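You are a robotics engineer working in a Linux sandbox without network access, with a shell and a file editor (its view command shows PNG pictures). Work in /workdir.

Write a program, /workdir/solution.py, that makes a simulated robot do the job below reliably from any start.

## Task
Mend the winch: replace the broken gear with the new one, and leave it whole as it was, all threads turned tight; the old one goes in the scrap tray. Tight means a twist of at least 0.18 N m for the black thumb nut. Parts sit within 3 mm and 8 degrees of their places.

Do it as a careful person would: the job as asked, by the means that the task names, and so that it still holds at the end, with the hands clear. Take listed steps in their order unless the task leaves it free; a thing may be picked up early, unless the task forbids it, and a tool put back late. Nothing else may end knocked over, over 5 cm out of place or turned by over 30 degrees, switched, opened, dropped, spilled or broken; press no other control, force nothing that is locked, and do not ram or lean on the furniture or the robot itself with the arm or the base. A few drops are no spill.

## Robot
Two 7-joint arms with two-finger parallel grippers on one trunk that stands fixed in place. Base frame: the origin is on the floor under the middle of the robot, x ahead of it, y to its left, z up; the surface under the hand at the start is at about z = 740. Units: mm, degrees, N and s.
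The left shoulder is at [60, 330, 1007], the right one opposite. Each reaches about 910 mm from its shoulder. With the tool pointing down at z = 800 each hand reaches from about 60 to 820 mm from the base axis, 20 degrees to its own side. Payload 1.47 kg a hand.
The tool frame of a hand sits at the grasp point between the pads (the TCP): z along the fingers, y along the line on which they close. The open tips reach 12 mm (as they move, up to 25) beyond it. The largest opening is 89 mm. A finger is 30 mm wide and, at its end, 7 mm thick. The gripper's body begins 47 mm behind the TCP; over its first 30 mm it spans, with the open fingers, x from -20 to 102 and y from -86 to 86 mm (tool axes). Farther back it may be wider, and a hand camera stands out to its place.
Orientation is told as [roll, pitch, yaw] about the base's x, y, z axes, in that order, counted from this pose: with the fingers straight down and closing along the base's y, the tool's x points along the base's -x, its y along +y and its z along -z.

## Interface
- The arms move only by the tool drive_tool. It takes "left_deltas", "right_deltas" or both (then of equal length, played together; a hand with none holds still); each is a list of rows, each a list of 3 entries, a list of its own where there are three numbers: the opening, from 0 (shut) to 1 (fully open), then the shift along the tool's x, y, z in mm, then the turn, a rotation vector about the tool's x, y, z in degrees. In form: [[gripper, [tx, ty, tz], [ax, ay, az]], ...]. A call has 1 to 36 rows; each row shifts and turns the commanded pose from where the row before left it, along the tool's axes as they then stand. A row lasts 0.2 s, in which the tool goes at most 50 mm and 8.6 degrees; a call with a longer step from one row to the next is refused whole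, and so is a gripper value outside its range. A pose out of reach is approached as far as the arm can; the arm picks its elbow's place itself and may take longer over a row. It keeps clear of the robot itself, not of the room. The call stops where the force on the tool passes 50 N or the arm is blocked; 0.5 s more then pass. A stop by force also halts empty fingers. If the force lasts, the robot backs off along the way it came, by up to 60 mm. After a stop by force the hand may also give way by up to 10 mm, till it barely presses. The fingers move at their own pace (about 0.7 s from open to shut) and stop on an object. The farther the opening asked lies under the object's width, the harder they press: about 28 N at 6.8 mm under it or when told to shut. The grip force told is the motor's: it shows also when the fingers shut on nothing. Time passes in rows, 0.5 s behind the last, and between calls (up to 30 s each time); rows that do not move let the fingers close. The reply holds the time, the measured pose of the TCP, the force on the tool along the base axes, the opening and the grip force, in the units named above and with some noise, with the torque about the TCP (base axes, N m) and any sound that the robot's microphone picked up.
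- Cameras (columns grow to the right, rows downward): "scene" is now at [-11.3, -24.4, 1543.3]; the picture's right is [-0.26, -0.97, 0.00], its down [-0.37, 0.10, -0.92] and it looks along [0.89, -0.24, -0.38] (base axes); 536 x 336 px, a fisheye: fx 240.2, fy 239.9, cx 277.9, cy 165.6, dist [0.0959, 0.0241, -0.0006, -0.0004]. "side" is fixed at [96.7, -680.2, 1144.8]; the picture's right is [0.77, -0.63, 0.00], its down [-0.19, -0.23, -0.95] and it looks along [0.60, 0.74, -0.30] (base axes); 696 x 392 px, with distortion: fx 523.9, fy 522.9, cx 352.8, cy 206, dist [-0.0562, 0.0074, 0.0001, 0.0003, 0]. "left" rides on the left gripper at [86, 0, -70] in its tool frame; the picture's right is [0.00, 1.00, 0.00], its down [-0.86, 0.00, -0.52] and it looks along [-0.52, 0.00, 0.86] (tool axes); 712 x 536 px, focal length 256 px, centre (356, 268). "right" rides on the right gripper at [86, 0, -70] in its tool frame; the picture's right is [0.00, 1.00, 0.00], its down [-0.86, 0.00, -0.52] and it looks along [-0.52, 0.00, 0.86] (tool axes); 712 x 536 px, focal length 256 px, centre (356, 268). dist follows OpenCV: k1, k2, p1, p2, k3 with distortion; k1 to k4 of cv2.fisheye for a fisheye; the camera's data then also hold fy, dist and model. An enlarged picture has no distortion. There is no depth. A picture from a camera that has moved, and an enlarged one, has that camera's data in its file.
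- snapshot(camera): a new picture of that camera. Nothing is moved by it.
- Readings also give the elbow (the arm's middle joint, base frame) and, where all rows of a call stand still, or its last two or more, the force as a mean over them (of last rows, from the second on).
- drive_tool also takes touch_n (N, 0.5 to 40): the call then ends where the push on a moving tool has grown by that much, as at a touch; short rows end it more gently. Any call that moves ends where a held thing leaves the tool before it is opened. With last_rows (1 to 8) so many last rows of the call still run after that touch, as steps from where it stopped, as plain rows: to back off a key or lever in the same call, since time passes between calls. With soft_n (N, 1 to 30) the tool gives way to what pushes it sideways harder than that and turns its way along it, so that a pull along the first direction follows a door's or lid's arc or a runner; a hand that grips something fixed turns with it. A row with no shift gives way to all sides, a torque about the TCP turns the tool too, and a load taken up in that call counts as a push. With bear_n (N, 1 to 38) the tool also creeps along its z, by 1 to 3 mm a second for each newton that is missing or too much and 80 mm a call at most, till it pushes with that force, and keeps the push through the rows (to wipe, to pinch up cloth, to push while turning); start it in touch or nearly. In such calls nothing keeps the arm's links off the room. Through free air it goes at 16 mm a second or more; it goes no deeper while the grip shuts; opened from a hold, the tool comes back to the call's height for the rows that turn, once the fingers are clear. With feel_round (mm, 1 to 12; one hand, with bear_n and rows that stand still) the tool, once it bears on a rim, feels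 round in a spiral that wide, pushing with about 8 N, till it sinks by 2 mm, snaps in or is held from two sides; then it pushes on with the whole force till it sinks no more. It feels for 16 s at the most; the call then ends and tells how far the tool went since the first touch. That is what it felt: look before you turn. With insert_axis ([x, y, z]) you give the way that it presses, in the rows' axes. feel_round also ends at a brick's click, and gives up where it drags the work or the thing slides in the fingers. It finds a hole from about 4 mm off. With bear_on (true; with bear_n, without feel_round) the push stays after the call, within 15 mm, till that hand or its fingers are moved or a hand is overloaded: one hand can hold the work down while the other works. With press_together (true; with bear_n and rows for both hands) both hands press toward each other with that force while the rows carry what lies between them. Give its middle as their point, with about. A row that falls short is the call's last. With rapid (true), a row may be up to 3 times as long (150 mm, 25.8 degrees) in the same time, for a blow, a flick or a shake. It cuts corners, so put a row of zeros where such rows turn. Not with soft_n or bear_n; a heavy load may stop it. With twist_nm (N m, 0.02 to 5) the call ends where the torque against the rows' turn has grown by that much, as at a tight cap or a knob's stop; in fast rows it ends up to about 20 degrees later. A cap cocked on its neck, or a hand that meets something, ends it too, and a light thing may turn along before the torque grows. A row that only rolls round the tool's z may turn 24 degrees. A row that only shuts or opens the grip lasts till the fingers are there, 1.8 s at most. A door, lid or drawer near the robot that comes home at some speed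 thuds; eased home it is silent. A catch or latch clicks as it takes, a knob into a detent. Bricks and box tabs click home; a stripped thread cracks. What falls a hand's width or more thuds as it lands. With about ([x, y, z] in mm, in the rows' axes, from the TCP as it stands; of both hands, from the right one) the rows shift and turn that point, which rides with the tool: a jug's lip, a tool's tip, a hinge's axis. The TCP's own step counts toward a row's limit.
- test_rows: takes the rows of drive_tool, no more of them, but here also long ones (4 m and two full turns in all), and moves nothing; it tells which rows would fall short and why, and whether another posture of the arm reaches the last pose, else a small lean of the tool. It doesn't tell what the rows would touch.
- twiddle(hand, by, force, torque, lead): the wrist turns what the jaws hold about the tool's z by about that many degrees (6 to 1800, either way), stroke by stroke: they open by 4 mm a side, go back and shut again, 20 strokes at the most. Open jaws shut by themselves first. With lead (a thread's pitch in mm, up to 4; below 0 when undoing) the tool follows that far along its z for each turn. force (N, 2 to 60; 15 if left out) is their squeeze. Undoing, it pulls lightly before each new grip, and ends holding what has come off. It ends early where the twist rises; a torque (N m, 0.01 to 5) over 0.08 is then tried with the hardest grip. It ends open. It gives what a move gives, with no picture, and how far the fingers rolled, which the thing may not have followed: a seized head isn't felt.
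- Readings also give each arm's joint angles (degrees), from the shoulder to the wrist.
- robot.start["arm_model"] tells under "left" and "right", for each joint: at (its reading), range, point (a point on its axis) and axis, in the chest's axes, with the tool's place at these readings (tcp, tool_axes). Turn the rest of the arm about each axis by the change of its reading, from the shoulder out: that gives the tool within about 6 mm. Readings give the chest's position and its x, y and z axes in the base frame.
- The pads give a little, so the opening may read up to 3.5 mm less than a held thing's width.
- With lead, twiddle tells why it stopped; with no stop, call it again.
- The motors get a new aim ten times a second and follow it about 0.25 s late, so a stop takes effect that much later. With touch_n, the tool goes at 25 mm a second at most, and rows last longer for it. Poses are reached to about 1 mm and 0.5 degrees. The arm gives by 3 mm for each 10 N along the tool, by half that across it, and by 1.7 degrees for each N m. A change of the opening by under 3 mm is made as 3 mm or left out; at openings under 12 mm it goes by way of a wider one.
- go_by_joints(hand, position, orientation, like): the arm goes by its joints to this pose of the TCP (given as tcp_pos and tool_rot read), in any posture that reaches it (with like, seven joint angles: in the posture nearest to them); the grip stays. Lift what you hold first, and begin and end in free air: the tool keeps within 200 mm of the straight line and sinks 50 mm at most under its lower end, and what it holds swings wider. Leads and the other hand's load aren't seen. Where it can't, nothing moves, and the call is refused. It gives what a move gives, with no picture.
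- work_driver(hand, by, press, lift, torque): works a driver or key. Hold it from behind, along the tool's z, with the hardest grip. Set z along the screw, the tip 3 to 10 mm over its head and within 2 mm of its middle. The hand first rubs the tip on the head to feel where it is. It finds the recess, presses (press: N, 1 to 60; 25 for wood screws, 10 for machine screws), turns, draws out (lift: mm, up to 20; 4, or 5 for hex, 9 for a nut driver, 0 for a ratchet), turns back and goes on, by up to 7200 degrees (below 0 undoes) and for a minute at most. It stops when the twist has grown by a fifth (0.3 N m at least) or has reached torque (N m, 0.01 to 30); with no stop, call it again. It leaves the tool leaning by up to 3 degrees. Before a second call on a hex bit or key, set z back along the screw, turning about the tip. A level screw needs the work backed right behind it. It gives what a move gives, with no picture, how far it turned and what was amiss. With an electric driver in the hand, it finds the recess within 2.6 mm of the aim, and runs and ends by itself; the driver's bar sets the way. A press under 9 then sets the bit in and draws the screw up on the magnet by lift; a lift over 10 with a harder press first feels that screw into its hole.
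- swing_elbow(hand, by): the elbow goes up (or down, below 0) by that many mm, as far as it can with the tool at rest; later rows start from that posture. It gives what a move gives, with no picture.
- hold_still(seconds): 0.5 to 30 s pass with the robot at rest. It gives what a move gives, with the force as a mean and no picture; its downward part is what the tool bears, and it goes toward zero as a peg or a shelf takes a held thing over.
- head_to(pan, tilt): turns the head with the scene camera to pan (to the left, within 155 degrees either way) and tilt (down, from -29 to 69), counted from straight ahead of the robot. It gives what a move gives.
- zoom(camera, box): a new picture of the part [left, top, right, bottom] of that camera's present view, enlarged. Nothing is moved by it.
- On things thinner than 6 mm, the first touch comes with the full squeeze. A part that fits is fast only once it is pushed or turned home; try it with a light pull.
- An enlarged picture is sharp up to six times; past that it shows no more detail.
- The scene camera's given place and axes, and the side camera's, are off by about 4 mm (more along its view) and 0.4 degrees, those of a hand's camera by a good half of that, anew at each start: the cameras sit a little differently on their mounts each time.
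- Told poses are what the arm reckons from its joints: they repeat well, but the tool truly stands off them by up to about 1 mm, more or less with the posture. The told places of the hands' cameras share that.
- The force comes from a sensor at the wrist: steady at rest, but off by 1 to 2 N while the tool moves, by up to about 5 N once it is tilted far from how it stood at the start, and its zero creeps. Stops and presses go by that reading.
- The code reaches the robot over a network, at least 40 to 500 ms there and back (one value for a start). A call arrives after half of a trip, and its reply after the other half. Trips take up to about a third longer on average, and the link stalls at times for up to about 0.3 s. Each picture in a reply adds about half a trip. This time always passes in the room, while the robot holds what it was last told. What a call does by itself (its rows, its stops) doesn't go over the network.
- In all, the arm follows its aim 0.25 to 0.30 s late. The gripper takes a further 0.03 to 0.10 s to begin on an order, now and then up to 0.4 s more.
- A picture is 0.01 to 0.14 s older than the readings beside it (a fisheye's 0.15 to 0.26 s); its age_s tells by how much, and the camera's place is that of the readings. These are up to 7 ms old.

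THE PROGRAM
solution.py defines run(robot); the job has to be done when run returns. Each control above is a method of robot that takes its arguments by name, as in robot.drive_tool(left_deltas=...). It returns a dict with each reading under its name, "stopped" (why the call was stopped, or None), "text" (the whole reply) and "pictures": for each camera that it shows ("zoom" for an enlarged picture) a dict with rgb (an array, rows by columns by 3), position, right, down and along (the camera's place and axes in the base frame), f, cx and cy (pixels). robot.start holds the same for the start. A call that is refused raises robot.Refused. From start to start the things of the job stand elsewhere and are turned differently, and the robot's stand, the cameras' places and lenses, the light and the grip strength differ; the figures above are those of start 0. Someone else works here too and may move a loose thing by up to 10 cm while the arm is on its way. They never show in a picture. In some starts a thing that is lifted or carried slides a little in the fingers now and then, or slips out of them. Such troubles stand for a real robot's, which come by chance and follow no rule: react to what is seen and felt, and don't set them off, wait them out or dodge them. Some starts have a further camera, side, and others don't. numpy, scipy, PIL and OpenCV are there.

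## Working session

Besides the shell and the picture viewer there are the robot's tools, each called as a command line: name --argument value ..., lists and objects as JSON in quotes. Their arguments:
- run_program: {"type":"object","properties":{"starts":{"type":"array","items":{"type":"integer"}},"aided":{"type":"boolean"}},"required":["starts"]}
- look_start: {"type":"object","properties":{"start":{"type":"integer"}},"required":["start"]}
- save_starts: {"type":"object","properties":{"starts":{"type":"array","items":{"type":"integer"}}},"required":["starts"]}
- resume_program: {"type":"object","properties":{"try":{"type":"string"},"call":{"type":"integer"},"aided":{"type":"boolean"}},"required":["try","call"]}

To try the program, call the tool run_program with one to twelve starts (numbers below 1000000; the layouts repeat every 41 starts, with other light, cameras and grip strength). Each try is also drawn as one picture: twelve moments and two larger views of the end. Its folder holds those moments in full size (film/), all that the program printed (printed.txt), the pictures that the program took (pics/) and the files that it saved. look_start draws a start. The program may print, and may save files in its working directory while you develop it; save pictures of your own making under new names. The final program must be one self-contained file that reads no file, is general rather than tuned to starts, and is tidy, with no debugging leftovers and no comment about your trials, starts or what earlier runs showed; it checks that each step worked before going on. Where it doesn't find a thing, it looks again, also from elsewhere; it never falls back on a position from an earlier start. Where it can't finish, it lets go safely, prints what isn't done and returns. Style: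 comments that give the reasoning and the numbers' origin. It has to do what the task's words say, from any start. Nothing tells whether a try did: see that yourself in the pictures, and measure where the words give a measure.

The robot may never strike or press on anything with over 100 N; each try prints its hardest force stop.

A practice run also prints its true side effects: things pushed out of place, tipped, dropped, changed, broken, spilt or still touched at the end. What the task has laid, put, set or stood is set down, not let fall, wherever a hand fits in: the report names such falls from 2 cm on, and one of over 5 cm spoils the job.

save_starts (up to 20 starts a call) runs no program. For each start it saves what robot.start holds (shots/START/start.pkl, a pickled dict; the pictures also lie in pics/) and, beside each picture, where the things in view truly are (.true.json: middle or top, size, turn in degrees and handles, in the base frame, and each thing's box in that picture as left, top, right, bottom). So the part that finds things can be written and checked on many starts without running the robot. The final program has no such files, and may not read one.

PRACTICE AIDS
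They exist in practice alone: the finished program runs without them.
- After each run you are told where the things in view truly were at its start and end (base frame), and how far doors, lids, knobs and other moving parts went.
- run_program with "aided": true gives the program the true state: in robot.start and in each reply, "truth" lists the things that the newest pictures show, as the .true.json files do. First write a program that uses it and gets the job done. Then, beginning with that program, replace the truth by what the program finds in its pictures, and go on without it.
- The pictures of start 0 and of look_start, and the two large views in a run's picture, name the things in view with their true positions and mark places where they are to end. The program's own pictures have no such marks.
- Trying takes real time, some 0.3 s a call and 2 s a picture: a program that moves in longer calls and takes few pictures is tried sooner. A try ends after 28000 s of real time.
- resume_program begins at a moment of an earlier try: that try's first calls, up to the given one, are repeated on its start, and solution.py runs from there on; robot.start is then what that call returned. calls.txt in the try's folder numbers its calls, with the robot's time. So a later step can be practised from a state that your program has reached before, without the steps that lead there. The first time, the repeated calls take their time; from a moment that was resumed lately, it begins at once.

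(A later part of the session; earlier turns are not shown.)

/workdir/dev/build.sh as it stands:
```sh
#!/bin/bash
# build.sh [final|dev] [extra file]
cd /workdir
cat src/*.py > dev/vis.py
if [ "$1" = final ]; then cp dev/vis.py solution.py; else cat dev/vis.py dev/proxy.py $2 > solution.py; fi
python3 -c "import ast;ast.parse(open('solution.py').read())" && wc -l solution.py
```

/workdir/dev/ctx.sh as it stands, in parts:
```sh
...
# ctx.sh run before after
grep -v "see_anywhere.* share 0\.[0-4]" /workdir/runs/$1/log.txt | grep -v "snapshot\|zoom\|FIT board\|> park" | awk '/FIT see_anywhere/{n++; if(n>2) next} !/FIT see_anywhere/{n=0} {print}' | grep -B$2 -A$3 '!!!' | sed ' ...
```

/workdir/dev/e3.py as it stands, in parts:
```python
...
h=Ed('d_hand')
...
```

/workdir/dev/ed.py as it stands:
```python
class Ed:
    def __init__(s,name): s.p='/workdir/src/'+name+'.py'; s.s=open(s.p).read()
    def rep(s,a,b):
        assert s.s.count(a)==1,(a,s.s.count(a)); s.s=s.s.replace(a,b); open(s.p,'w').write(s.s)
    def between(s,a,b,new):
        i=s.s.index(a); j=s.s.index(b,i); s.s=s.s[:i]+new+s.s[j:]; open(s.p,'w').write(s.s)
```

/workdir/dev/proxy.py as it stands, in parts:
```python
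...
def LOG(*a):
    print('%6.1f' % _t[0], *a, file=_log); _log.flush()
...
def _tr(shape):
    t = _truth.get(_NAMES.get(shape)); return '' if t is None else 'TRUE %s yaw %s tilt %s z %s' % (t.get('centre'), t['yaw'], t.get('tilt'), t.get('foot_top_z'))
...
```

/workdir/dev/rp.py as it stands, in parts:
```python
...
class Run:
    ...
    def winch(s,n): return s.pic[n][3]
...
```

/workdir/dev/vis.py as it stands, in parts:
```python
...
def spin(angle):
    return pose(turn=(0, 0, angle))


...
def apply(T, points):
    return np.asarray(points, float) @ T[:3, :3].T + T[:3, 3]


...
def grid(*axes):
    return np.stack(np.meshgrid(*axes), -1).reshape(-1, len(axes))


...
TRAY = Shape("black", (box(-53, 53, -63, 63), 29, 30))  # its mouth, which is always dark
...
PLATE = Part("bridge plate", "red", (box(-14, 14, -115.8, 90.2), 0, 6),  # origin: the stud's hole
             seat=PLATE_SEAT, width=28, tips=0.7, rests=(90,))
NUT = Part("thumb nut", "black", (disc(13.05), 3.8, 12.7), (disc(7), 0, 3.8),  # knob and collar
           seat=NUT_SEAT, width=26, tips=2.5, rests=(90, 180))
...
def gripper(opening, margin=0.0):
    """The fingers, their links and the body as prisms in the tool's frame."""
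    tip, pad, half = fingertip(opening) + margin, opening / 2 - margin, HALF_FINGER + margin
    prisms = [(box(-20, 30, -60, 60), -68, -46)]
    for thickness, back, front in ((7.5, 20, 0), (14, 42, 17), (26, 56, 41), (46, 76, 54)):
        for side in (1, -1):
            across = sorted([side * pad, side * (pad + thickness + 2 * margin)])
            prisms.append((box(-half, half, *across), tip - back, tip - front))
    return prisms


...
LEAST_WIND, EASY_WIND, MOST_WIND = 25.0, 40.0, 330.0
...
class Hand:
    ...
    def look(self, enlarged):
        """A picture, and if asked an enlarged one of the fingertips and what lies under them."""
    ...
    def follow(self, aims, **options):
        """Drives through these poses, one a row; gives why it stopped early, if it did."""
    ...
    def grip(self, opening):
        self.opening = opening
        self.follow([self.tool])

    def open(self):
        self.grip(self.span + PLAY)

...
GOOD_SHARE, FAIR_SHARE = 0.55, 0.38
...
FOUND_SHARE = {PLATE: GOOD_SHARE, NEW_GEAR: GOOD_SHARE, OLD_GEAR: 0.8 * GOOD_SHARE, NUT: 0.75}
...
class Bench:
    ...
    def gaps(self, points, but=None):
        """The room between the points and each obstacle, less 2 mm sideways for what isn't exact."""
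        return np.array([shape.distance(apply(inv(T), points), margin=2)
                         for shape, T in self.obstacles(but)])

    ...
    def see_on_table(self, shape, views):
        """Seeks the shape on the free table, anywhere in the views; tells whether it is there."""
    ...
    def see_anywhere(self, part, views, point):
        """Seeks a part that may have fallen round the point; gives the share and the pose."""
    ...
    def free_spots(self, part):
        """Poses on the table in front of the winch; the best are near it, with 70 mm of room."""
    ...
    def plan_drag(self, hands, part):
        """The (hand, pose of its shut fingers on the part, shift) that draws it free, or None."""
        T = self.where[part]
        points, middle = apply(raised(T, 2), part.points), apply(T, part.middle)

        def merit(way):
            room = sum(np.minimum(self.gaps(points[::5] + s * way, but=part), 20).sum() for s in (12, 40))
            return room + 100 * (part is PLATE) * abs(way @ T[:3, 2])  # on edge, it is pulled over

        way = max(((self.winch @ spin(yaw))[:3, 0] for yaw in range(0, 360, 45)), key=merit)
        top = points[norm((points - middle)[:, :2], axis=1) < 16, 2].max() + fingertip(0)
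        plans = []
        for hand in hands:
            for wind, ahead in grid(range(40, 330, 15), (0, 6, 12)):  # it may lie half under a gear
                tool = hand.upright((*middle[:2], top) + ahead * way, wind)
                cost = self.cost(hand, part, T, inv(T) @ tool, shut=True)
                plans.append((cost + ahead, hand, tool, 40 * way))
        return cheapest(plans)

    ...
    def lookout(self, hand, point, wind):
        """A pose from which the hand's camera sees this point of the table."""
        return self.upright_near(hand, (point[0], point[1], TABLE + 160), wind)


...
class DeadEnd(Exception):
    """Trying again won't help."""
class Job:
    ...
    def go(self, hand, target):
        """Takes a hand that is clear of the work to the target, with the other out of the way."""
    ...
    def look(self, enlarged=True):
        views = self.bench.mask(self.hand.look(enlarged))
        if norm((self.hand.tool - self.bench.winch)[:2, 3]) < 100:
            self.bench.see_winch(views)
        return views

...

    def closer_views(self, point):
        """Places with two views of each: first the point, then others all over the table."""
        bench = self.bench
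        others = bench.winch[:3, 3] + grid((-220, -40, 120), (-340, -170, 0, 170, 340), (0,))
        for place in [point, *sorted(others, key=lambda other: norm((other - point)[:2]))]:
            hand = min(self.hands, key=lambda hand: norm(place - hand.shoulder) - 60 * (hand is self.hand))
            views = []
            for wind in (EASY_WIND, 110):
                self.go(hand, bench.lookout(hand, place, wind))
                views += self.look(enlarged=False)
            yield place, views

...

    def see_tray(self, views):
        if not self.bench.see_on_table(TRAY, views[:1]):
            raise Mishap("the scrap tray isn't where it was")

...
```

```bash
cd /workdir/dev; cat > e7.py <<'EOF'
from ed import Ed
k=Ed('b_kit')
k.rep('''    for thickness, back, front in ((7.5, 20, 0), (14, 42, 17), (26, 56, 41), (46, 76, 54)):
''','''    steps = (7.5, 9, 0), (10, 20, 8), (14, 42, 17), (26, 56, 41), (46, 76, 54)
    for thickness, back, front in steps:  # back and front count from the tip
''')
j=Ed('f_job')
j.between('    def closer_views(','    def see_tray(','''    def places(self, point):
        """Where to seek a thing: first at the point, then all over the table."""
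        others = self.bench.winch[:3, 3] + grid((-220, -40, 120), (-340, -170, 0, 170, 340), (0,))
        return [point, *sorted(others, key=lambda other: norm((other - point)[:2]))]

    def two_views(self, place):
        """Of the nearer hand, though the one at work is preferred."""
        hand = min(self.hands, key=lambda h: norm(place - h.shoulder) - 60 * (h is self.hand))
        views = []
        for wind in (EASY_WIND, 110):
            self.go(hand, self.bench.lookout(hand, place, wind))
            views += self.look(enlarged=False)
        return views

    def seek_tray(self, point):
        if not any(self.bench.see_on_table(TRAY, self.two_views(at)) for at in self.places(point)):
            raise DeadEnd("the scrap tray wasn't found")

    def seek(self, part, point):
        best, places = 0.0, self.places(point)
        while places and best < FOUND_SHARE[part]:
            place = places.pop(0)
            share, T = self.bench.see_anywhere(part, self.two_views(place), place)
            if share > best:
                best, found, middle = share, T, apply(T, part.middle)
                if share > FAIR_SHARE and norm((middle - place)[:2]) > 60:
                    places.insert(0, middle)  # a glimpse from afar earns a look from above
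        # Its colour vouches even for a poor fit, and the attempts at the part will then shift it.
        if best < FOUND_SHARE[part] / (1 if part is NUT else 2):
            raise DeadEnd(f"the {part.name} wasn't found")
        self.bench.where[part] = found

''')
b=Ed('e_bench')
b.between('        def merit(way):','        way = max(','''        def merit(way):
            """Room on the way counts, then the way to the free table; a plate is pulled over."""
            room = sum(np.minimum(self.gaps(points[::5] + s * way, but=part), 20).sum()
                       for s in (12, 40))
            return room - norm(middle + way - free) + 100 * (part is PLATE) * abs(way @ T[:3, 2])

        free = self.free_spots(part)[0][:3, 3]
''')
EOF
python3 e7.py
cat > x_torque.py <<'EOF'
_tighten = Hand.tighten
def _t2(self, torque):
    ok = _tighten(self, torque)
    LOG('TIGHTEN', ok, self.reading['text'][:600])
    self.grip(0); self.grip(0)
    # probe: turn on slowly and log the torque, then back
    z0 = self.robot.hold_still(seconds=1)[self.name + '_ft_torque'][2]
    for way, n in ((1, 8), (-1, 30)):
        for i in range(n):
            self.follow([self.tool @ spin(way * 0.5)] * 3)
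            r = self.reading
            LOG('PROBE', way, i, 'Tz %.3f' % (r[self.name + '_ft_torque'][2] - z0), r[self.name + '_tool_rot'][2])
        self.open(); self.look(); LOG('NUT', _tr(NUT)); self.grip(0); self.grip(0)
        z0 = self.robot.hold_still(seconds=1)[self.name + '_ft_torque'][2]
    return ok
Hand.tighten = _t2
EOF
./build.sh dev x_torque.py 2>&1 | tail -1; ./build.sh dev dev/x_torque.py; grep -B12 -A14 'twidd' ../runs/020_start70/log.txt | sed 's/ q7.*el \[[^]]*\]//; s/; the commanded.*//' | cut -c1-250
```

```text
1471 solution.py
1487 solution.py
 948.4    #511 l drive 1  [646.4, 1.3, 831.3] [0.2, 0.1, -108.9] F [1.6, -0.4, 0.4] Tz 0.01 w 24.1 
 951.7    #512 l drive 13 {'twist_nm': 0.12} [646.7, 2.1, 830.6] [-0.1, -0.5, 10.9] F [3.1, 1.0, -0.1] Tz 0.02 w 24.1 
 952.9    #513 l drive 1  [646.0, 1.7, 830.7] [0.1, 0.0, 10.8] F [0.5, 0.3, 0.2] Tz 0.02 w 38.3 
 956.3    #514 l drive 13  [646.1, 1.7, 830.5] [-0.1, 0.4, -108.9] F [0.4, 0.3, 0.3] Tz 0.01 w 38.3 
 957.7    #515 l drive 1  [646.5, 1.2, 830.6] [0.0, 0.4, -109.1] F [2.8, -0.6, 0.2] Tz 0.01 w 25.5 
 961.4    #516 l drive 13 {'twist_nm': 0.12} [646.5, 1.9, 829.8] [0.0, -0.3, 10.8] F [3.6, -0.1, -0.1] Tz 0.06 w 25.5 
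 962.5    #517 l drive 1  [645.7, 2.0, 829.8] [0.0, -0.3, 10.7] F [0.7, 0.4, 0.2] Tz 0.01 w 38.3 
 966.0    #518 l drive 13  [646.4, 1.6, 829.8] [-0.1, 0.3, -109.0] F [0.3, -0.1, 0.4] Tz 0.0 w 38.3 
 967.4    #519 l drive 1  [646.6, 1.2, 830.2] [0.0, 0.3, -109.0] F [1.1, 0.3, 0.8] Tz 0.04 w 25.5 
 968.4    #520 l drive 13 {'twist_nm': 0.12} [646.0, 0.7, 830.0] [0.0, 0.2, -115.5] F [0.7, -0.9, 0.1] Tz 0.01 w 24.4 ['stopped in row 2 (left hand): the torque grew by the amount asked
 969.7    #521 l drive 1  [646.1, 1.8, 830.0] [0.0, 0.2, -115.9] F [0.2, 0.4, 0.5] Tz 0.01 w 38.3 
 971.9    #522 l drive 7  [646.5, 1.3, 831.0] [-0.2, -0.1, 130.2] F [0.6, -0.1, 0.3] Tz 0.02 w 38.3 
 984.2    #523 l twidd 0 {'by': 200, 'lead': 1.0, 'torque': 0.3} [646.6, 1.9, 830.3] [-0.2, -0.1, 112.9] F [0.6, 0.4, 0.3] Tz 0.02 w 39.1 ['fingers rolled: 17.0', 'strokes: 2', 'stopped: the twist at the wrist rose to the torque asked for']
 985.2    #524 l drive 1  [646.6, 1.9, 830.3] [-0.2, -0.1, 112.9] F [0.5, 0.5, 0.4] Tz 0.02 w 39.1 
 987.8    #525 l drive 9 {'touch_n': 20} [646.0, 1.9, 855.8] [-0.2, -0.1, 112.9] F [-0.2, 0.0, 0.3] Tz 0.01 w 39.1 
 989.2    #526 l drive 3  [646.0, 1.8, 910.8] [-0.2, 0.0, 112.8] F [0.3, 0.4, 0.5] Tz 0.01 w 39.1 
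 989.2    #527 snapshot left
 989.2    #528 zoom left
 989.2   FIT board share 0.79 [646.     1.3  740.43] yaw 0.6 tilt 0.0
 989.2   FIT see_again black thumb nut n 1 share 0.88 [646.     1.3  801.97] yaw 0.6 tilt 0.0 moved [ 0.    0.   -0.46  0.    0.    0.  ] TRUE [646.0, 0.0, 808.0] yaw 135.0 tilt 0 z [802.0, 815.0]
 989.2   FIT see_again red bridge plate n 1 share 0.86 [647.     1.66 795.42] yaw 0.5 tilt 0.2 moved [ 1.01  0.36 -1.27  0.21  0.03 -0.19] TRUE [647.0, -12.0, 799.0] yaw -90.0 tilt 180 z [796.0, 802.0]
 989.2 < screw_tight True cpu 0.8
 989.2 > park left
 994.4    #529 l drive 18  [479.8, 350.1, 1130.2] [0.0, 0.1, 42.7] F [0.5, 0.3, 0.2] Tz 0.01 w 39.1 
 994.4 END
```

run_program --starts '[86,87]' --aided true

```text
start 86: the program ran to its end; ended at 480 s after 266 calls; force stops 0; side effects: none; picture: runs/021_start86/film.png
truly, at the start (base frame, mm): motor pinion middle [646.0, 41.0, 784.0], turned -90.0 degrees; winch drum middle [646.0, -55.0, 784.0], turned -90.0 degrees; new gear middle [626.0, 308.0, 751.0], turned -71.0 degrees; red bridge plate middle [646.0, -13.0, 799.0], turned -90.0 degrees; black thumb nut middle [646.0, 0.0, 808.0], turned -90.0 degrees; broken gear middle [648.0, 0.0, 784.0], turned -90.0 degrees; scrap top [626.0, -290.0, 744.0], turned -90.0 degrees; scrap tray middle [626.0, -290.0, 755.0], turned -90.0 degrees
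truly, at the end (base frame, mm): motor pinion middle [646.0, 41.0, 784.0], turned -90.0 degrees; winch drum middle [646.0, -55.0, 784.0], turned -90.0 degrees; new gear middle [646.0, 0.0, 784.0], turned -18.0 degrees; red bridge plate middle [646.0, -13.0, 799.0], turned -90.0 degrees; black thumb nut middle [646.0, 0.0, 808.0], turned 107.0 degrees; broken gear middle [628.0, -289.0, 755.0], turned -40.0 degrees; scrap top [626.0, -290.0, 744.0], turned -90.0 degrees; winch leaflet middle [852.0, 124.0, 873.0], turned -86.0 degrees; scrap tray middle [626.0, -290.0, 755.0], turned -90.0 degrees
Done: find the winch, the new gear and the scrap tray.
Done: take the thumb nut off.
Done: take the bridge plate off.
Done: put the broken gear in the scrap tray.
Done: fit the new gear.
Done: put the bridge plate back.
Done: put the thumb nut back.
Traceback (most recent call last):
  File "solution.py", line 1468, in run
    try: _run(_Proxy(robot))
         ~~~~^^^^^^^^^^^^^^^
  File "solution.py", line 1398, in run
    to_do[0][1]()
    ~~~~~~~~~~~^^
  File "solution.py", line 1389, in <lambda>
    ("turn the thumb nut tight", lambda: self.persist(NUT, self.screw_tight)),
                                         ~~~~~~~~~~~~^^^^^^^^^^^^^^^^^^^^^^^
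  File "solution.py", line 1366, in persist
    if attempt():
       ~~~~~~~^^
  File "solution.py", line 1451, in g
    try: r = f(self, *a, **k)
             ~^^^^^^^^^^^^^^^
  File "solution.py", line 1293, in screw_tight
    tight = hand.tighten(0.3) or hand.tighten(0.24)
            ~~~~~~~~~~~~^^^^^
  File "solution.py", line 1484, in _t2
    self.open(); self.look(); LOG('NUT', _tr(NUT)); self.grip(0); self.grip(0)
                 ~~~~~~~~~^^
TypeError: Hand.look() missing 1 required positional argument: 'enlarged'
robot time 479.7

start 87: the program ran to its end; ended at 508 s after 273 calls; force stops 0; side effects: none; picture: runs/021_start87/film.png
truly, at the start (base frame, mm): motor pinion middle [696.0, 91.0, 784.0], turned -90.0 degrees; winch drum middle [696.0, -5.0, 784.0], turned -90.0 degrees; new gear middle [652.0, 246.0, 751.0], turned -11.0 degrees; red bridge plate middle [696.0, 37.0, 799.0], turned -90.0 degrees; black thumb nut middle [696.0, 50.0, 808.0], turned -90.0 degrees; broken gear middle [698.0, 50.0, 784.0], turned -90.0 degrees; scrap top [676.0, -240.0, 744.0], turned -90.0 degrees; scrap tray middle [676.0, -240.0, 755.0], turned -90.0 degrees
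truly, at the end (base frame, mm): motor pinion middle [696.0, 91.0, 784.0], turned -90.0 degrees; winch drum middle [696.0, -5.0, 784.0], turned -90.0 degrees; new gear middle [696.0, 50.0, 784.0], turned 54.0 degrees; red bridge plate middle [696.0, 37.0, 799.0], turned -90.0 degrees; black thumb nut middle [696.0, 50.0, 808.0], turned 111.0 degrees; broken gear middle [679.0, -239.0, 755.0], turned -50.0 degrees; scrap top [676.0, -240.0, 744.0], turned -90.0 degrees; scrap tray middle [676.0, -240.0, 755.0], turned -90.0 degrees; winch leaflet middle [1007.0, 118.0, 873.0], turned -87.0 degrees
Done: find the winch, the new gear and the scrap tray.
Done: take the thumb nut off.
Done: take the bridge plate off.
Done: put the broken gear in the scrap tray.
Done: fit the new gear.
Done: put the bridge plate back.
Done: put the thumb nut back.
Traceback (most recent call last):
  File "solution.py", line 1468, in run
    try: _run(_Proxy(robot))
         ~~~~^^^^^^^^^^^^^^^
  File "solution.py", line 1398, in run
    to_do[0][1]()
    ~~~~~~~~~~~^^
  File "solution.py", line 1389, in <lambda>
    ("turn the thumb nut tight", lambda: self.persist(NUT, self.screw_tight)),
                                         ~~~~~~~~~~~~^^^^^^^^^^^^^^^^^^^^^^^
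  File "solution.py", line 1366, in persist
    if attempt():
       ~~~~~~~^^
  File "solution.py", line 1451, in g
    try: r = f(self, *a, **k)
             ~^^^^^^^^^^^^^^^
  File "solution.py", line 1293, in screw_tight
    tight = hand.tighten(0.3) or hand.tighten(0.24)
            ~~~~~~~~~~~~^^^^^
  File "solution.py", line 1484, in _t2
    self.open(); self.look(); LOG('NUT', _tr(NUT)); self.grip(0); self.grip(0)
                 ~~~~~~~~~^^
TypeError: Hand.look() missing 1 required positional argument: 'enlarged'
robot time 508.3
```

```bash
cd /workdir/dev; sed -i 's/self.look();/self.look(False);/' x_torque.py; ./build.sh dev dev/x_torque.py; grep -h 'PROBE\|TIGHTEN' ../runs/021_start8*/log.txt | cut -c1-200
```

```text
1487 solution.py
 464.5 TIGHTEN True time_s: 464.5
 469.6 PROBE 1 0 Tz 0.190 175.2
 470.9 PROBE 1 1 Tz 0.300 174.6
 472.2 PROBE 1 2 Tz 0.220 174.3
 473.4 PROBE 1 3 Tz 0.350 173.7
 474.7 PROBE 1 4 Tz 0.360 173.2
 476.0 PROBE 1 5 Tz 0.220 173.0
 477.3 PROBE 1 6 Tz 0.290 172.4
 478.6 PROBE 1 7 Tz 0.280 171.9
 492.1 TIGHTEN True time_s: 492.1
 497.4 PROBE 1 0 Tz 0.190 118.4
 498.8 PROBE 1 1 Tz 0.130 117.6
 500.2 PROBE 1 2 Tz 0.190 117.2
 501.6 PROBE 1 3 Tz 0.170 116.9
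 502.9 PROBE 1 4 Tz 0.120 116.1
 504.3 PROBE 1 5 Tz 0.160 115.7
 505.7 PROBE 1 6 Tz 0.150 115.3
 507.1 PROBE 1 7 Tz 0.180 114.6
```

run_program --starts '[88,89,90]' --aided true

```text
start 88: the program ran to its end; ended at 584 s after 333 calls; force stops 0; side effects: none; picture: runs/022_start88/film.png
truly, at the start (base frame, mm): motor pinion middle [646.0, 41.0, 784.0], turned -90.0 degrees; winch drum middle [646.0, -55.0, 784.0], turned -90.0 degrees; new gear middle [475.0, 156.0, 751.0], turned -152.0 degrees; red bridge plate middle [646.0, -13.0, 799.0], turned -90.0 degrees; black thumb nut middle [646.0, 0.0, 808.0], turned -90.0 degrees; broken gear middle [648.0, 0.0, 784.0], turned -90.0 degrees; scrap top [626.0, -290.0, 744.0], turned -90.0 degrees
truly, at the end (base frame, mm): motor pinion middle [646.0, 41.0, 784.0], turned -90.0 degrees; winch drum middle [646.0, -55.0, 784.0], turned -90.0 degrees; new gear middle [646.0, 0.0, 784.0], turned -89.0 degrees; red bridge plate middle [646.0, -13.0, 799.0], turned -90.0 degrees; black thumb nut middle [646.0, 0.0, 808.0], turned 127.0 degrees; broken gear middle [629.0, -291.0, 755.0], turned -80.0 degrees; scrap top [626.0, -290.0, 744.0], turned -90.0 degrees; scrap tray middle [626.0, -290.0, 755.0], turned -90.0 degrees
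Done: find the winch, the new gear and the scrap tray.
Done: take the thumb nut off.
Done: take the bridge plate off.
Trying again: the broken gear has left the fingers.
Done: put the broken gear in the scrap tray.
Done: fit the new gear.
Done: put the bridge plate back.
Done: put the thumb nut back.
Done: turn the thumb nut tight.
Done: take the hands clear.
robot time 583.5

start 89: the program ran to its end; ended at 561 s after 350 calls; force stops 0; side effects: none; picture: runs/022_start89/film.png
truly, at the start (base frame, mm): motor pinion middle [646.0, -9.0, 784.0], turned -90.0 degrees; winch drum middle [646.0, -105.0, 784.0], turned -90.0 degrees; new gear middle [494.0, 227.0, 751.0], turned 100.0 degrees; red bridge plate middle [646.0, -63.0, 799.0], turned -90.0 degrees; black thumb nut middle [646.0, -50.0, 808.0], turned -90.0 degrees; broken gear middle [648.0, -50.0, 784.0], turned -90.0 degrees; scrap top [626.0, -340.0, 744.0], turned -90.0 degrees; scrap tray middle [626.0, -340.0, 755.0], turned -90.0 degrees
truly, at the end (base frame, mm): motor pinion middle [646.0, -9.0, 784.0], turned -90.0 degrees; winch drum middle [646.0, -105.0, 784.0], turned -90.0 degrees; new gear middle [646.0, -50.0, 784.0], turned 55.0 degrees; red bridge plate middle [646.0, -62.0, 799.0], turned -90.0 degrees; black thumb nut middle [646.0, -50.0, 808.0], turned 134.0 degrees; broken gear middle [629.0, -340.0, 755.0], turned -56.0 degrees; scrap top [626.0, -340.0, 744.0], turned -90.0 degrees; scrap tray middle [626.0, -340.0, 755.0], turned -90.0 degrees
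Done: find the winch, the new gear and the scrap tray.
Done: take the thumb nut off.
Done: take the bridge plate off.
Done: put the broken gear in the scrap tray.
Trying again: the new gear isn't where it was.
Trying again: the new gear has left the fingers.
Done: fit the new gear.
Done: put the bridge plate back.
Done: put the thumb nut back.
Done: turn the thumb nut tight.
Done: take the hands clear.
robot time 561.0

start 90: the program ran to its end; ended at 518 s after 322 calls; force stops 0; side effects: none; picture: runs/022_start90/film.png
truly, at the start (base frame, mm): motor pinion middle [596.0, 91.0, 784.0], turned -90.0 degrees; winch drum middle [596.0, -5.0, 784.0], turned -90.0 degrees; new gear middle [400.0, 338.0, 751.0], turned -65.0 degrees; red bridge plate middle [596.0, 37.0, 799.0], turned -90.0 degrees; black thumb nut middle [596.0, 50.0, 808.0], turned -90.0 degrees; broken gear middle [598.0, 50.0, 784.0], turned -90.0 degrees; scrap top [576.0, -240.0, 744.0], turned -90.0 degrees; scrap tray middle [576.0, -240.0, 755.0], turned -90.0 degrees
truly, at the end (base frame, mm): motor pinion middle [596.0, 91.0, 784.0], turned -90.0 degrees; winch drum middle [596.0, -5.0, 784.0], turned -90.0 degrees; new gear middle [596.0, 50.0, 784.0], turned -18.0 degrees; red bridge plate middle [596.0, 37.0, 799.0], turned -90.0 degrees; black thumb nut middle [596.0, 50.0, 808.0], turned -114.0 degrees; broken gear middle [577.0, -238.0, 755.0], turned -30.0 degrees; scrap top [576.0, -240.0, 744.0], turned -90.0 degrees; scrap tray middle [576.0, -240.0, 755.0], turned -90.0 degrees
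Done: find the winch, the new gear and the scrap tray.
Done: take the thumb nut off.
Done: take the bridge plate off.
Done: put the broken gear in the scrap tray.
Done: fit the new gear.
Done: put the bridge plate back.
Trying again: the thumb nut isn't where it was.
Done: put the thumb nut back.
Done: turn the thumb nut tight.
Done: take the hands clear.
robot time 518.3
```

```bash
cd /workdir; for s in 88 89 90; do L=runs/022_start$s/log.txt; echo == $s; grep -h 'twist_nm' $L | tail -2 | sed 's/ q7.*el \[[^]]*\]//; s/; the commanded.*//' | cut -c1-200;  grep -h 'twidd' $L | sed 's/ q7.*el \[[^]]*\]//' | cut -c1-250; grep -h 'PROBE' $L | awk '{printf "%s:%s@%s ", $3,$6,$7} END{print ""}'; grep -h ' NUT ' $L; done; grep -A12 TIGHTEN runs/022_start88/log.txt | head -24 | cut -c1-200
```

```text
== 88
 482.4    #269 l drive 13 {'twist_nm': 0.12} [645.5, 0.3, 829.4] [-0.1, -0.2, 10.5] F [0.9, -1.0, -0.2] Tz 0.02 w 25.6 
 489.3    #273 l drive 13 {'twist_nm': 0.12} [645.7, -0.4, 828.9] [-0.1, 0.2, -125.8] F [-0.4, -0.3, -0.1] Tz 0.0 w 24.0 ['stopped in row 3 (left hand): the torque grew by the amount asked
 507.0    #276 l twidd 0 {'by': 200, 'lead': 1.0, 'torque': 0.3} [645.8, 0.4, 827.7] [-0.1, -0.1, 95.8] F [1.2, 0.4, -0.2] Tz 0.01 w 38.8 ['fingers rolled: 28.0', 'strokes: 2', 'stopped: the twist at the wrist rose to the torque asked for']
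1:0.160@95.5 1:0.180@95.2 1:0.230@94.8 1:0.130@94.4 1:0.120@93.7 1:0.220@93.4 1:0.190@92.9 1:0.190@92.3 -1:-0.180@92.4 -1:-0.140@92.8 -1:-0.110@93.3 -1:-0.100@93.7 -1:-0.170@94.1 -1:-0.290@94.6 -1:-0.210@95.0 -1:-0.260@95.5 -1:-0.170@96.0 -1:-0.210@96.5 -1:-0.190@96.9 -1:-0.160@97.8 -1:-0.140@98.1 -1:-0.190@98.5 -1:-0.430@98.8 -1:-0.320@99.5 -1:-0.200@99.8 -1:-0.280@100.4 -1:-0.360@101.2 -1:-0.250@101.5 -1:-0.330@101.7 -1:-0.290@102.4 -1:-0.440@102.8 -1:-0.320@103.4 -1:-0.220@104.1 -1:-0.240@104.5 -1:-0.410@105.0 -1:-0.250@105.6 -1:-0.220@105.9 -1:-0.270@106.5 
 523.2 NUT TRUE [646.0, 0.0, 808.0] yaw 116.0 tilt 0 z [802.0, 815.0]
 569.1 NUT TRUE [646.0, 0.0, 808.0] yaw 127.0 tilt 0 z [802.0, 815.0]
== 89
 467.7    #286 r drive 13 {'twist_nm': 0.12} [645.7, -48.5, 830.0] [0.1, -0.2, 105.7] F [2.2, 0.6, -0.6] Tz 0.03 w 25.5 
 474.0    #290 r drive 13 {'twist_nm': 0.12} [645.9, -49.0, 829.7] [0.0, 0.0, -22.4] F [-1.1, -1.3, 0.4] Tz -0.07 w 23.9 ['stopped in row 2 (right hand): the torque grew by the amount asked
 491.0    #293 r twidd 0 {'by': 200, 'lead': 1.0, 'torque': 0.3} [646.5, -48.6, 830.1] [-0.2, -0.1, -168.3] F [0.1, 0.0, -0.6] Tz 0.0 w 39.1 ['fingers rolled: 30.0', 'strokes: 2', 'stopped: the twist at the wrist rose to the torque asked for']
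1:0.110@-168.6 1:0.120@-169.0 1:0.190@-169.4 1:0.330@-170.2 1:0.170@-170.5 1:0.220@-170.9 1:0.200@-171.3 1:0.140@-172.1 -1:-0.090@-171.8 -1:-0.220@-171.4 -1:-0.180@-171.0 -1:-0.220@-170.6 -1:-0.140@-170.1 -1:-0.310@-169.7 -1:-0.310@-169.1 -1:-0.190@-168.7 -1:-0.230@-168.2 -1:-0.270@-167.7 -1:-0.150@-167.1 -1:-0.270@-166.6 -1:-0.180@-166.2 -1:-0.200@-165.7 -1:-0.290@-165.1 -1:-0.310@-164.6 -1:-0.150@-164.0 -1:-0.160@-163.6 -1:-0.150@-163.0 -1:-0.100@-162.5 -1:-0.120@-162.1 -1:-0.210@-161.5 -1:-0.120@-161.0 -1:-0.170@-160.4 -1:-0.060@-159.9 -1:-0.070@-159.4 -1:-0.180@-159.0 -1:-0.140@-158.6 -1:-0.170@-158.0 -1:-0.120@-157.5 
 505.4 NUT TRUE [646.0, -50.0, 808.0] yaw 121.0 tilt 0 z [802.0, 815.0]
 547.3 NUT TRUE [646.0, -50.0, 808.0] yaw 134.0 tilt 0 z [802.0, 815.0]
== 90
 424.1    #258 l drive 13 {'twist_nm': 0.12} [596.6, 50.5, 829.7] [0.0, 0.0, 12.4] F [-1.3, 1.7, 1.1] Tz 0.05 w 25.9 
 430.6    #262 l drive 13 {'twist_nm': 0.12} [596.2, 49.7, 828.9] [0.0, 0.0, -130.3] F [-1.1, 0.6, 0.7] Tz -0.16 w 24.1 ['stopped in row 3 (left hand): the torque grew by the amount asked
 449.2    #265 l twidd 0 {'by': 200, 'lead': 1.0, 'torque': 0.3} [597.1, 49.9, 829.7] [-0.1, -0.3, 124.6] F [0.3, 0.5, 0.2] Tz 0.0 w 37.1 ['fingers rolled: 54.0', 'strokes: 2', 'stopped: the twist at the wrist rose to the torque asked for']
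1:0.130@124.3 1:0.180@124.0 1:0.170@123.4 1:0.130@123.0 1:0.250@122.4 1:0.160@122.1 1:0.330@121.6 1:0.200@121.0 -1:-0.110@121.1 -1:-0.180@121.5 -1:-0.170@122.0 -1:-0.160@122.3 -1:-0.190@122.8 -1:-0.370@123.2 -1:-0.370@123.7 -1:-0.230@124.1 -1:-0.270@124.8 -1:-0.400@125.2 -1:-0.430@125.8 -1:-0.200@126.2 -1:-0.490@126.8 -1:-0.340@127.1 -1:-0.430@127.8 -1:-0.180@128.1 -1:-0.320@128.8 -1:-0.410@129.1 -1:-0.210@129.8 -1:-0.430@130.2 -1:-0.290@130.8 -1:-0.090@131.1 -1:-0.190@131.8 -1:-0.240@132.3 -1:-0.240@132.6 -1:-0.150@133.4 -1:-0.130@133.7 -1:-0.220@134.1 -1:-0.440@134.9 -1:-0.200@135.2 
 463.4 NUT TRUE [596.0, 50.0, 808.0] yaw -125.0 tilt 0 z [802.0, 815.0]
 505.6 NUT TRUE [596.0, 50.0, 808.0] yaw -114.0 tilt 0 z [802.0, 815.0]
 507.0 TIGHTEN True time_s: 507.0
left_tcp_pos: [645.8, 0.4, 827.7]
left_tool_rot: [-0.1, -0.1, 95.8]
left_ft_force: [1.2, 0.4, -0.2]
left_mean force: [1.04, 0.46, -0.43]
left_ft_torque: [-0.07, 0.18, 0.01]
left_grip_width: 38.8
left_grip_force: 0.0
left_joint angles: [51.3, 55.2, -37.6, 66.5, 32.5, 68.3, -69.8]
left_elbow: [250.0, 144.0, 1140.0]
right_tcp_pos: [479.6, -349.9, 1129.9]
right_tool_rot: [0.1, 0.0, -42.8]
right_ft_force: [-0.4, 0.2, -0.2]
```

```bash
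cd /workdir; ls; ls src dev; wc -l src/*; cat dev/build.sh
```

```text
dev
pics
runs
shots
solution.py
src
src_v1
src_v2
start0
dev:
arm.py
build.sh
cams.py
col.py
ctx.sh
drops.py
e1.py
e2.py
e3.py
e4.py
e5.py
e6.py
e7.py
ed.py
el.py
helpers.py
lib.py
lib2.py
m.png
m2.png
mont.py
mounts.pkl
proxy.py
rp.py
rs.sh
stats.py
summ.py
t1.py
t10.py
t11.py
t12.py
t13.py
t14.py
t15.py
t16.py
t17.py
t18.py
t19.py
t2.py
t20.py
t21.py
t3.py
t4.py
t5.py
t6.py
t7.py
t8.py
t9.py
v0.py
vis.py
x_drop.py
x_elbow.py
x_flip.py
x_torque.py

src:
a_geom.py
b_kit.py
c_vision.py
d_hand.py
e_bench.py
f_job.py
   93 src/a_geom.py
  178 src/b_kit.py
  197 src/c_vision.py
  168 src/d_hand.py
  317 src/e_bench.py
  453 src/f_job.py
 1406 total
#!/bin/bash
# build.sh [final|dev] [extra file]
cd /workdir
cat src/*.py > dev/vis.py
if [ "$1" = final ]; then cp dev/vis.py solution.py; else cat dev/vis.py dev/proxy.py $2 > solution.py; fi
python3 -c "import ast;ast.parse(open('solution.py').read())" && wc -l solution.py
```

```bash
cd /workdir; cat src/a_geom.py src/b_kit.py
```

```text
"""Mend the winch: swap the broken gear for the new one.

The thumb nut and the bridge plate come off and are laid on the table, the broken gear goes
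into the scrap tray, the new gear onto the stud, then the plate and the nut go back on.

Things are found by fitting their known outlines to the pictures of the hand cameras. Every
part is looked at before it is gripped, in the fingers and after it has been let go, and all
moves near the work stop at a touch. A part that was moved or has fallen is looked for anew.
Units are mm, degrees, N and N m; poses are 4 x 4 matrices in the base frame.
"""

import functools

import cv2
import numpy as np
from numpy.linalg import inv, norm
from scipy.spatial.transform import Rotation

# ------------------------------------------------------------------------------------------
# Poses
# ------------------------------------------------------------------------------------------

UP = np.array([0.0, 0.0, 1.0])
DOWN = np.diag([-1.0, 1.0, -1.0, 1.0])  # the tool's axes at roll = pitch = yaw = 0


def pose(position=(0, 0, 0), turn=(0, 0, 0)):
    """The pose with this position and this rotation vector."""
    T = np.eye(4)
    T[:3, :3] = Rotation.from_rotvec(turn, degrees=True).as_matrix()
    T[:3, 3] = position
    return T


def spin(angle):
    return pose(turn=(0, 0, angle))


def leant(angle):
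    """A turn that leans the z axis towards -x."""
    return pose(turn=(0, -angle, 0))


def raised(T, height):
    return pose(height * UP) @ T


def placed(T, position):
    result = T.copy()
    result[:3, 3] = position
    return result


def nudged(T, change):
    """T shifted by change[:3] and turned about its own origin by change[3:], in outer axes."""
    return placed(pose(turn=change[3:]) @ T, T[:3, 3] + change[:3])


def change_between(A, B):
    """The change that nudges A to B."""
    turn = Rotation.from_matrix(B[:3, :3] @ A[:3, :3].T).as_rotvec(degrees=True)
    return np.concatenate([B[:3, 3] - A[:3, 3], turn])


def apply(T, points):
    return np.asarray(points, float) @ T[:3, :3].T + T[:3, 3]


def turn_between(A, B):
    """The rotation vector that leads from A to B, in A's axes."""
    return change_between(A, B)[3:] @ A[:3, :3]


def heading(vector):
    return np.degrees(np.arctan2(vector[1], vector[0]))


def tilt(T):
    return np.degrees(np.arccos(np.clip(T[2, 2], -1, 1)))


def has_turned_over(T):
    return tilt(T) > 45


def grid(*axes):
    return np.stack(np.meshgrid(*axes), -1).reshape(-1, len(axes))


def first(pair):
    return pair[0]


# ------------------------------------------------------------------------------------------
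# The shapes of the kit and of the gripper, as measured in close pictures
# ------------------------------------------------------------------------------------------


def box(x0, x1, y0, y1):
    return np.array([[x0, y0], [x1, y0], [x1, y1], [x0, y1]], float)


def disc(radius):
    angle = np.linspace(0, 2 * np.pi, 24, endpoint=False)
    return radius * np.column_stack([np.cos(angle), np.sin(angle)])


def cog(teeth):
    """The outline of a gear of module 2.5 with a tooth along x."""
    radius = 1.25 * teeth + np.array([-3.2, 0, 2.45, 2.45, 0, -3.2])  # root, pitch circle, tip
    across = np.array([-2.0, -1.6, -0.6, 0.6, 1.6, 2.0])
    angle = across / radius + 2 * np.pi / teeth * np.arange(teeth)[:, None]
    return np.stack([radius * np.cos(angle), radius * np.sin(angle)], -1).reshape(-1, 2)


class Shape:
    """A body of one colour, made of upright prisms (outline, bottom, top).

    Its edges are sampled as points, each with the edge's direction and the normals of the two
    faces that meet there. teeth is 0 for a shape whose turn about z shows in its main axis or
    not at all.
    """

    def __init__(self, colour, *prisms, teeth=0):
        self.colour, self.prisms, self.teeth = colour, prisms, teeth
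        samples = []
        for outline, bottom, top in prisms:
            corners = np.column_stack([outline, np.full(len(outline), bottom)])
            sides = np.roll(corners, -1, 0) - corners
            normals = np.cross(sides, UP) / norm(sides, axis=1)[:, None]
            rise = (top - bottom) * UP
            for corner, side, normal, last in zip(corners, sides, normals, np.roll(normals, 1, 0)):
                edges = [(corner, side, normal, -UP), (corner + rise, side, normal, UP)]
                if np.cross(last, normal)[2] > 0:
                    edges.append((corner, rise, normal, last))
                for start, run, face_a, face_b in edges:
                    # At most 40 points to an edge, so that long edges don't outvote short ones.
                    count = int(np.clip(round(norm(run) / 1.5), 1, 40))
                    samples += [(start + run * (i + 0.5) / count, run, face_a, face_b)
                                for i in range(count)]
        self.points, self.runs, self.faces_a, self.faces_b = np.array(samples).transpose(1, 0, 2)
        self.size = np.ptp(self.points, axis=0)
        self.middle = self.points.min(0) + self.size / 2

    def distance(self, points, margin=0.0):
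        """From the nearest of these points to the prisms, widened by the margin; below 0 inside."""
        nearest, level, heights = np.inf, points[:, :2], points[:, 2]
        for outline, bottom, top in self.prisms:
            if len(outline) == 4:
                aside = np.maximum(outline.min(0) - level, level - outline.max(0))
            else:
                aside = norm(level, axis=1) - norm(outline, axis=1).max()
            out = np.column_stack([aside - margin, np.maximum(bottom - heights, heights - top)])
            gaps = norm(np.maximum(out, 0), axis=1) + np.minimum(out.max(1), 0)
            nearest = min(nearest, gaps.min())
        return nearest


class Part(Shape):
    """A shape that the robot moves.

    seat is the height of its foot in the winch. It is gripped where it is width wide, with the
    fingertips tips above its foot. rests are the tilts at which it can lie turned over.
    """

    def __init__(self, name, colour, *prisms, teeth=0, seat, width, tips, rests):
        super().__init__(colour, *prisms, teeth=teeth)
        self.name, self.seat, self.width, self.tips, self.rests = name, seat, width, tips, rests
        self.round = self.size[1] < 1.1 * self.size[0]
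        self.waist = np.mean(prisms[0][1:]) * UP  # the middle of its wheel or knob

    def span(self, T):
        """Its width between the fingers: a part that has turned over is taken by its rim."""
        return self.size[0] if has_turned_over(T) else self.width

    def foot(self, T):
        return apply(T, self.points)[:, 2].min()

    def resting(self, T, point):
        """The pose that is turned like T and rests on the point's level, with its middle there."""
        return pose(np.subtract(point, (*apply(T, self.middle)[:2], self.foot(T)))) @ T

    def holds(self, leans):
        """Poses of the tool in the part's frame, leaning about the line on which it closes."""
        spots = [(0, 0)] if self.round else grid([0, -35, 35, -70, 70], [90, -90])
        for lean in leans:
            height = self.tips + HALF_FINGER * abs(np.sin(np.radians(lean)))
            for along, yaw in spots:
                yield (pose((0, self.middle[1] + along, height)) @ spin(yaw) @ leant(lean)
                       @ DOWN @ pose((0, 0, -fingertip(self.width))))

    def turned(self, T):
        """The poses that are the same as T to the fingers."""
        return [T @ spin(angle) for angle in range(0, 360, 10)] if self.round else [T]

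    def by_rim(self, T, yaw, lean):
        """The tool's pose at the rim of a round part, pointing along yaw, the camera on top.

        The part's waist lies a little inside the fingers' ends, and as near to their middle as
        it can with their lower corner 1 mm over the table.
        """
        waist, inside = apply(T, self.waist), self.size[0] / 8
        room = waist[2] - self.foot(T) - 1 - inside * np.cos(np.radians(lean))
        aside = max(0, HALF_FINGER - room / np.sin(np.radians(lean))) if lean else 0
        return (pose(waist) @ spin(yaw) @ leant(lean) @ spin(180) @ DOWN
                @ pose((aside, 0, inside - fingertip(self.size[0]))))


TABLE = 740.0  # the height of the table's top, from the robot's description

# The winch's frame stands on the table under the stud, y from the drum towards the motor.
BOARD_TOP, GEAR_SEAT, PLATE_SEAT, NUT_SEAT = 12.0, 33.0, 56.0, 62.0
STUD_LEDGE, STUD_TOP = 59.0, 71.5  # the shaft ends at the ledge, and the thread goes on from it
THREAD_START, THREAD_PITCH = 68.5, 1.0  # the nut's foot where its thread takes
DRUM_PLACE, PINION_PLACE = pose((0, -55.5, GEAR_SEAT)), pose((0, 40.5, GEAR_SEAT))

BOARD = Shape("wood", (box(-74.8, 74.8, -135.0, 109.5), 0, BOARD_TOP))
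DRUM = Shape("blue", (cog(24), 0, 7.7), (disc(18), 20, 22), teeth=24)
PINION = Shape("pale", (cog(12), 0, 7.7), (disc(8), 7.7, 22), teeth=12)
FITTINGS = Shape("black",
                 (box(-14, 14, -112, -96), 0, 56), (box(-14, 14, 70, 86), 0, 56),  # posts
                 (box(-3, 3, -107, -101), 0, 65), (box(-3, 3, 75, 81), 0, 65),  # their pins
                 (box(-3, 3, -3, 3), 0, STUD_TOP), (box(-14, 62, 29, 52), 0, 32))  # stud, motor
LEAFLET = Shape("pale", (box(0, 4, -210, 210), 0, 297))  # an A3 card
LEAFLET_LEAN = leant(-25)
TRAY = Shape("black", (box(-53, 53, -63, 63), 29, 30))  # its mouth, which is always dark
TRAY_WALLS = Shape("black", *((box(*sides), 0, 30) for sides in (
    (-55, -52, -65, 65), (52, 55, -65, 65), (-55, 55, -65, -62), (-55, 55, 62, 65))))
TRAY_FLOOR = 4.0

# A gear is a wheel and a hub, by which it is held. Turned over, it rests on both or on the hub.
OLD_GEAR, NEW_GEAR = (Part(name, colour, (cog(20), 0, 7.7), (disc(9.85), 7.7, 22), teeth=20,
                           seat=GEAR_SEAT, width=19.7, tips=9.5, rests=(141, 180))
                      for name, colour in (("broken gear", "orange"), ("new gear", "green")))
PLATE = Part("bridge plate", "red", (box(-14, 14, -115.8, 90.2), 0, 6),  # origin: the stud's hole
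             seat=PLATE_SEAT, width=28, tips=0.7, rests=(90,))
NUT = Part("thumb nut", "black", (disc(13.05), 3.8, 12.7), (disc(7), 0, 3.8),  # knob and collar
           seat=NUT_SEAT, width=26, tips=2.5, rests=(90, 180))

HALF_FINGER = 15.0
PLAY = 12.5  # the fingers come and go this much wider than the part

# A hand camera in its tool's frame, as the robot tells it (columns: right, down, along, place).
TOLD_MOUNT = np.array([[0, -0.8560, -0.5170, 85.6], [1, 0, 0, 0],
                       [0, -0.5170, 0.8560, -70.3], [0, 0, 0, 1]])


def fingertip(opening):
    """How far the tips reach beyond the TCP; the fingers swing on links of 55.6 mm."""
    return np.sqrt(55.6 ** 2 - ((opening - 18) / 2) ** 2) - 30.4


def gripper(opening, margin=0.0):
    """The fingers, their links and the body as prisms in the tool's frame."""
    tip, pad, half = fingertip(opening) + margin, opening / 2 - margin, HALF_FINGER + margin
    prisms = [(box(-20, 30, -60, 60), -68, -46)]
    steps = (7.5, 9, 0), (10, 20, 8), (14, 42, 17), (26, 56, 41), (46, 76, 54)
    for thickness, back, front in steps:  # back and front count from the tip
        for side in (1, -1):
            across = sorted([side * pad, side * (pad + thickness + 2 * margin)])
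            prisms.append((box(-half, half, *across), tip - back, tip - front))
    return prisms


@functools.lru_cache
def hand_points(opening):
    """Points on the edges of the fingers and of the space that body and camera take up."""
    bulk = box(-45, 102, -86, 86), -250, -47  # from the robot's description
    return Shape("black", *gripper(opening), bulk).points[::2]
```

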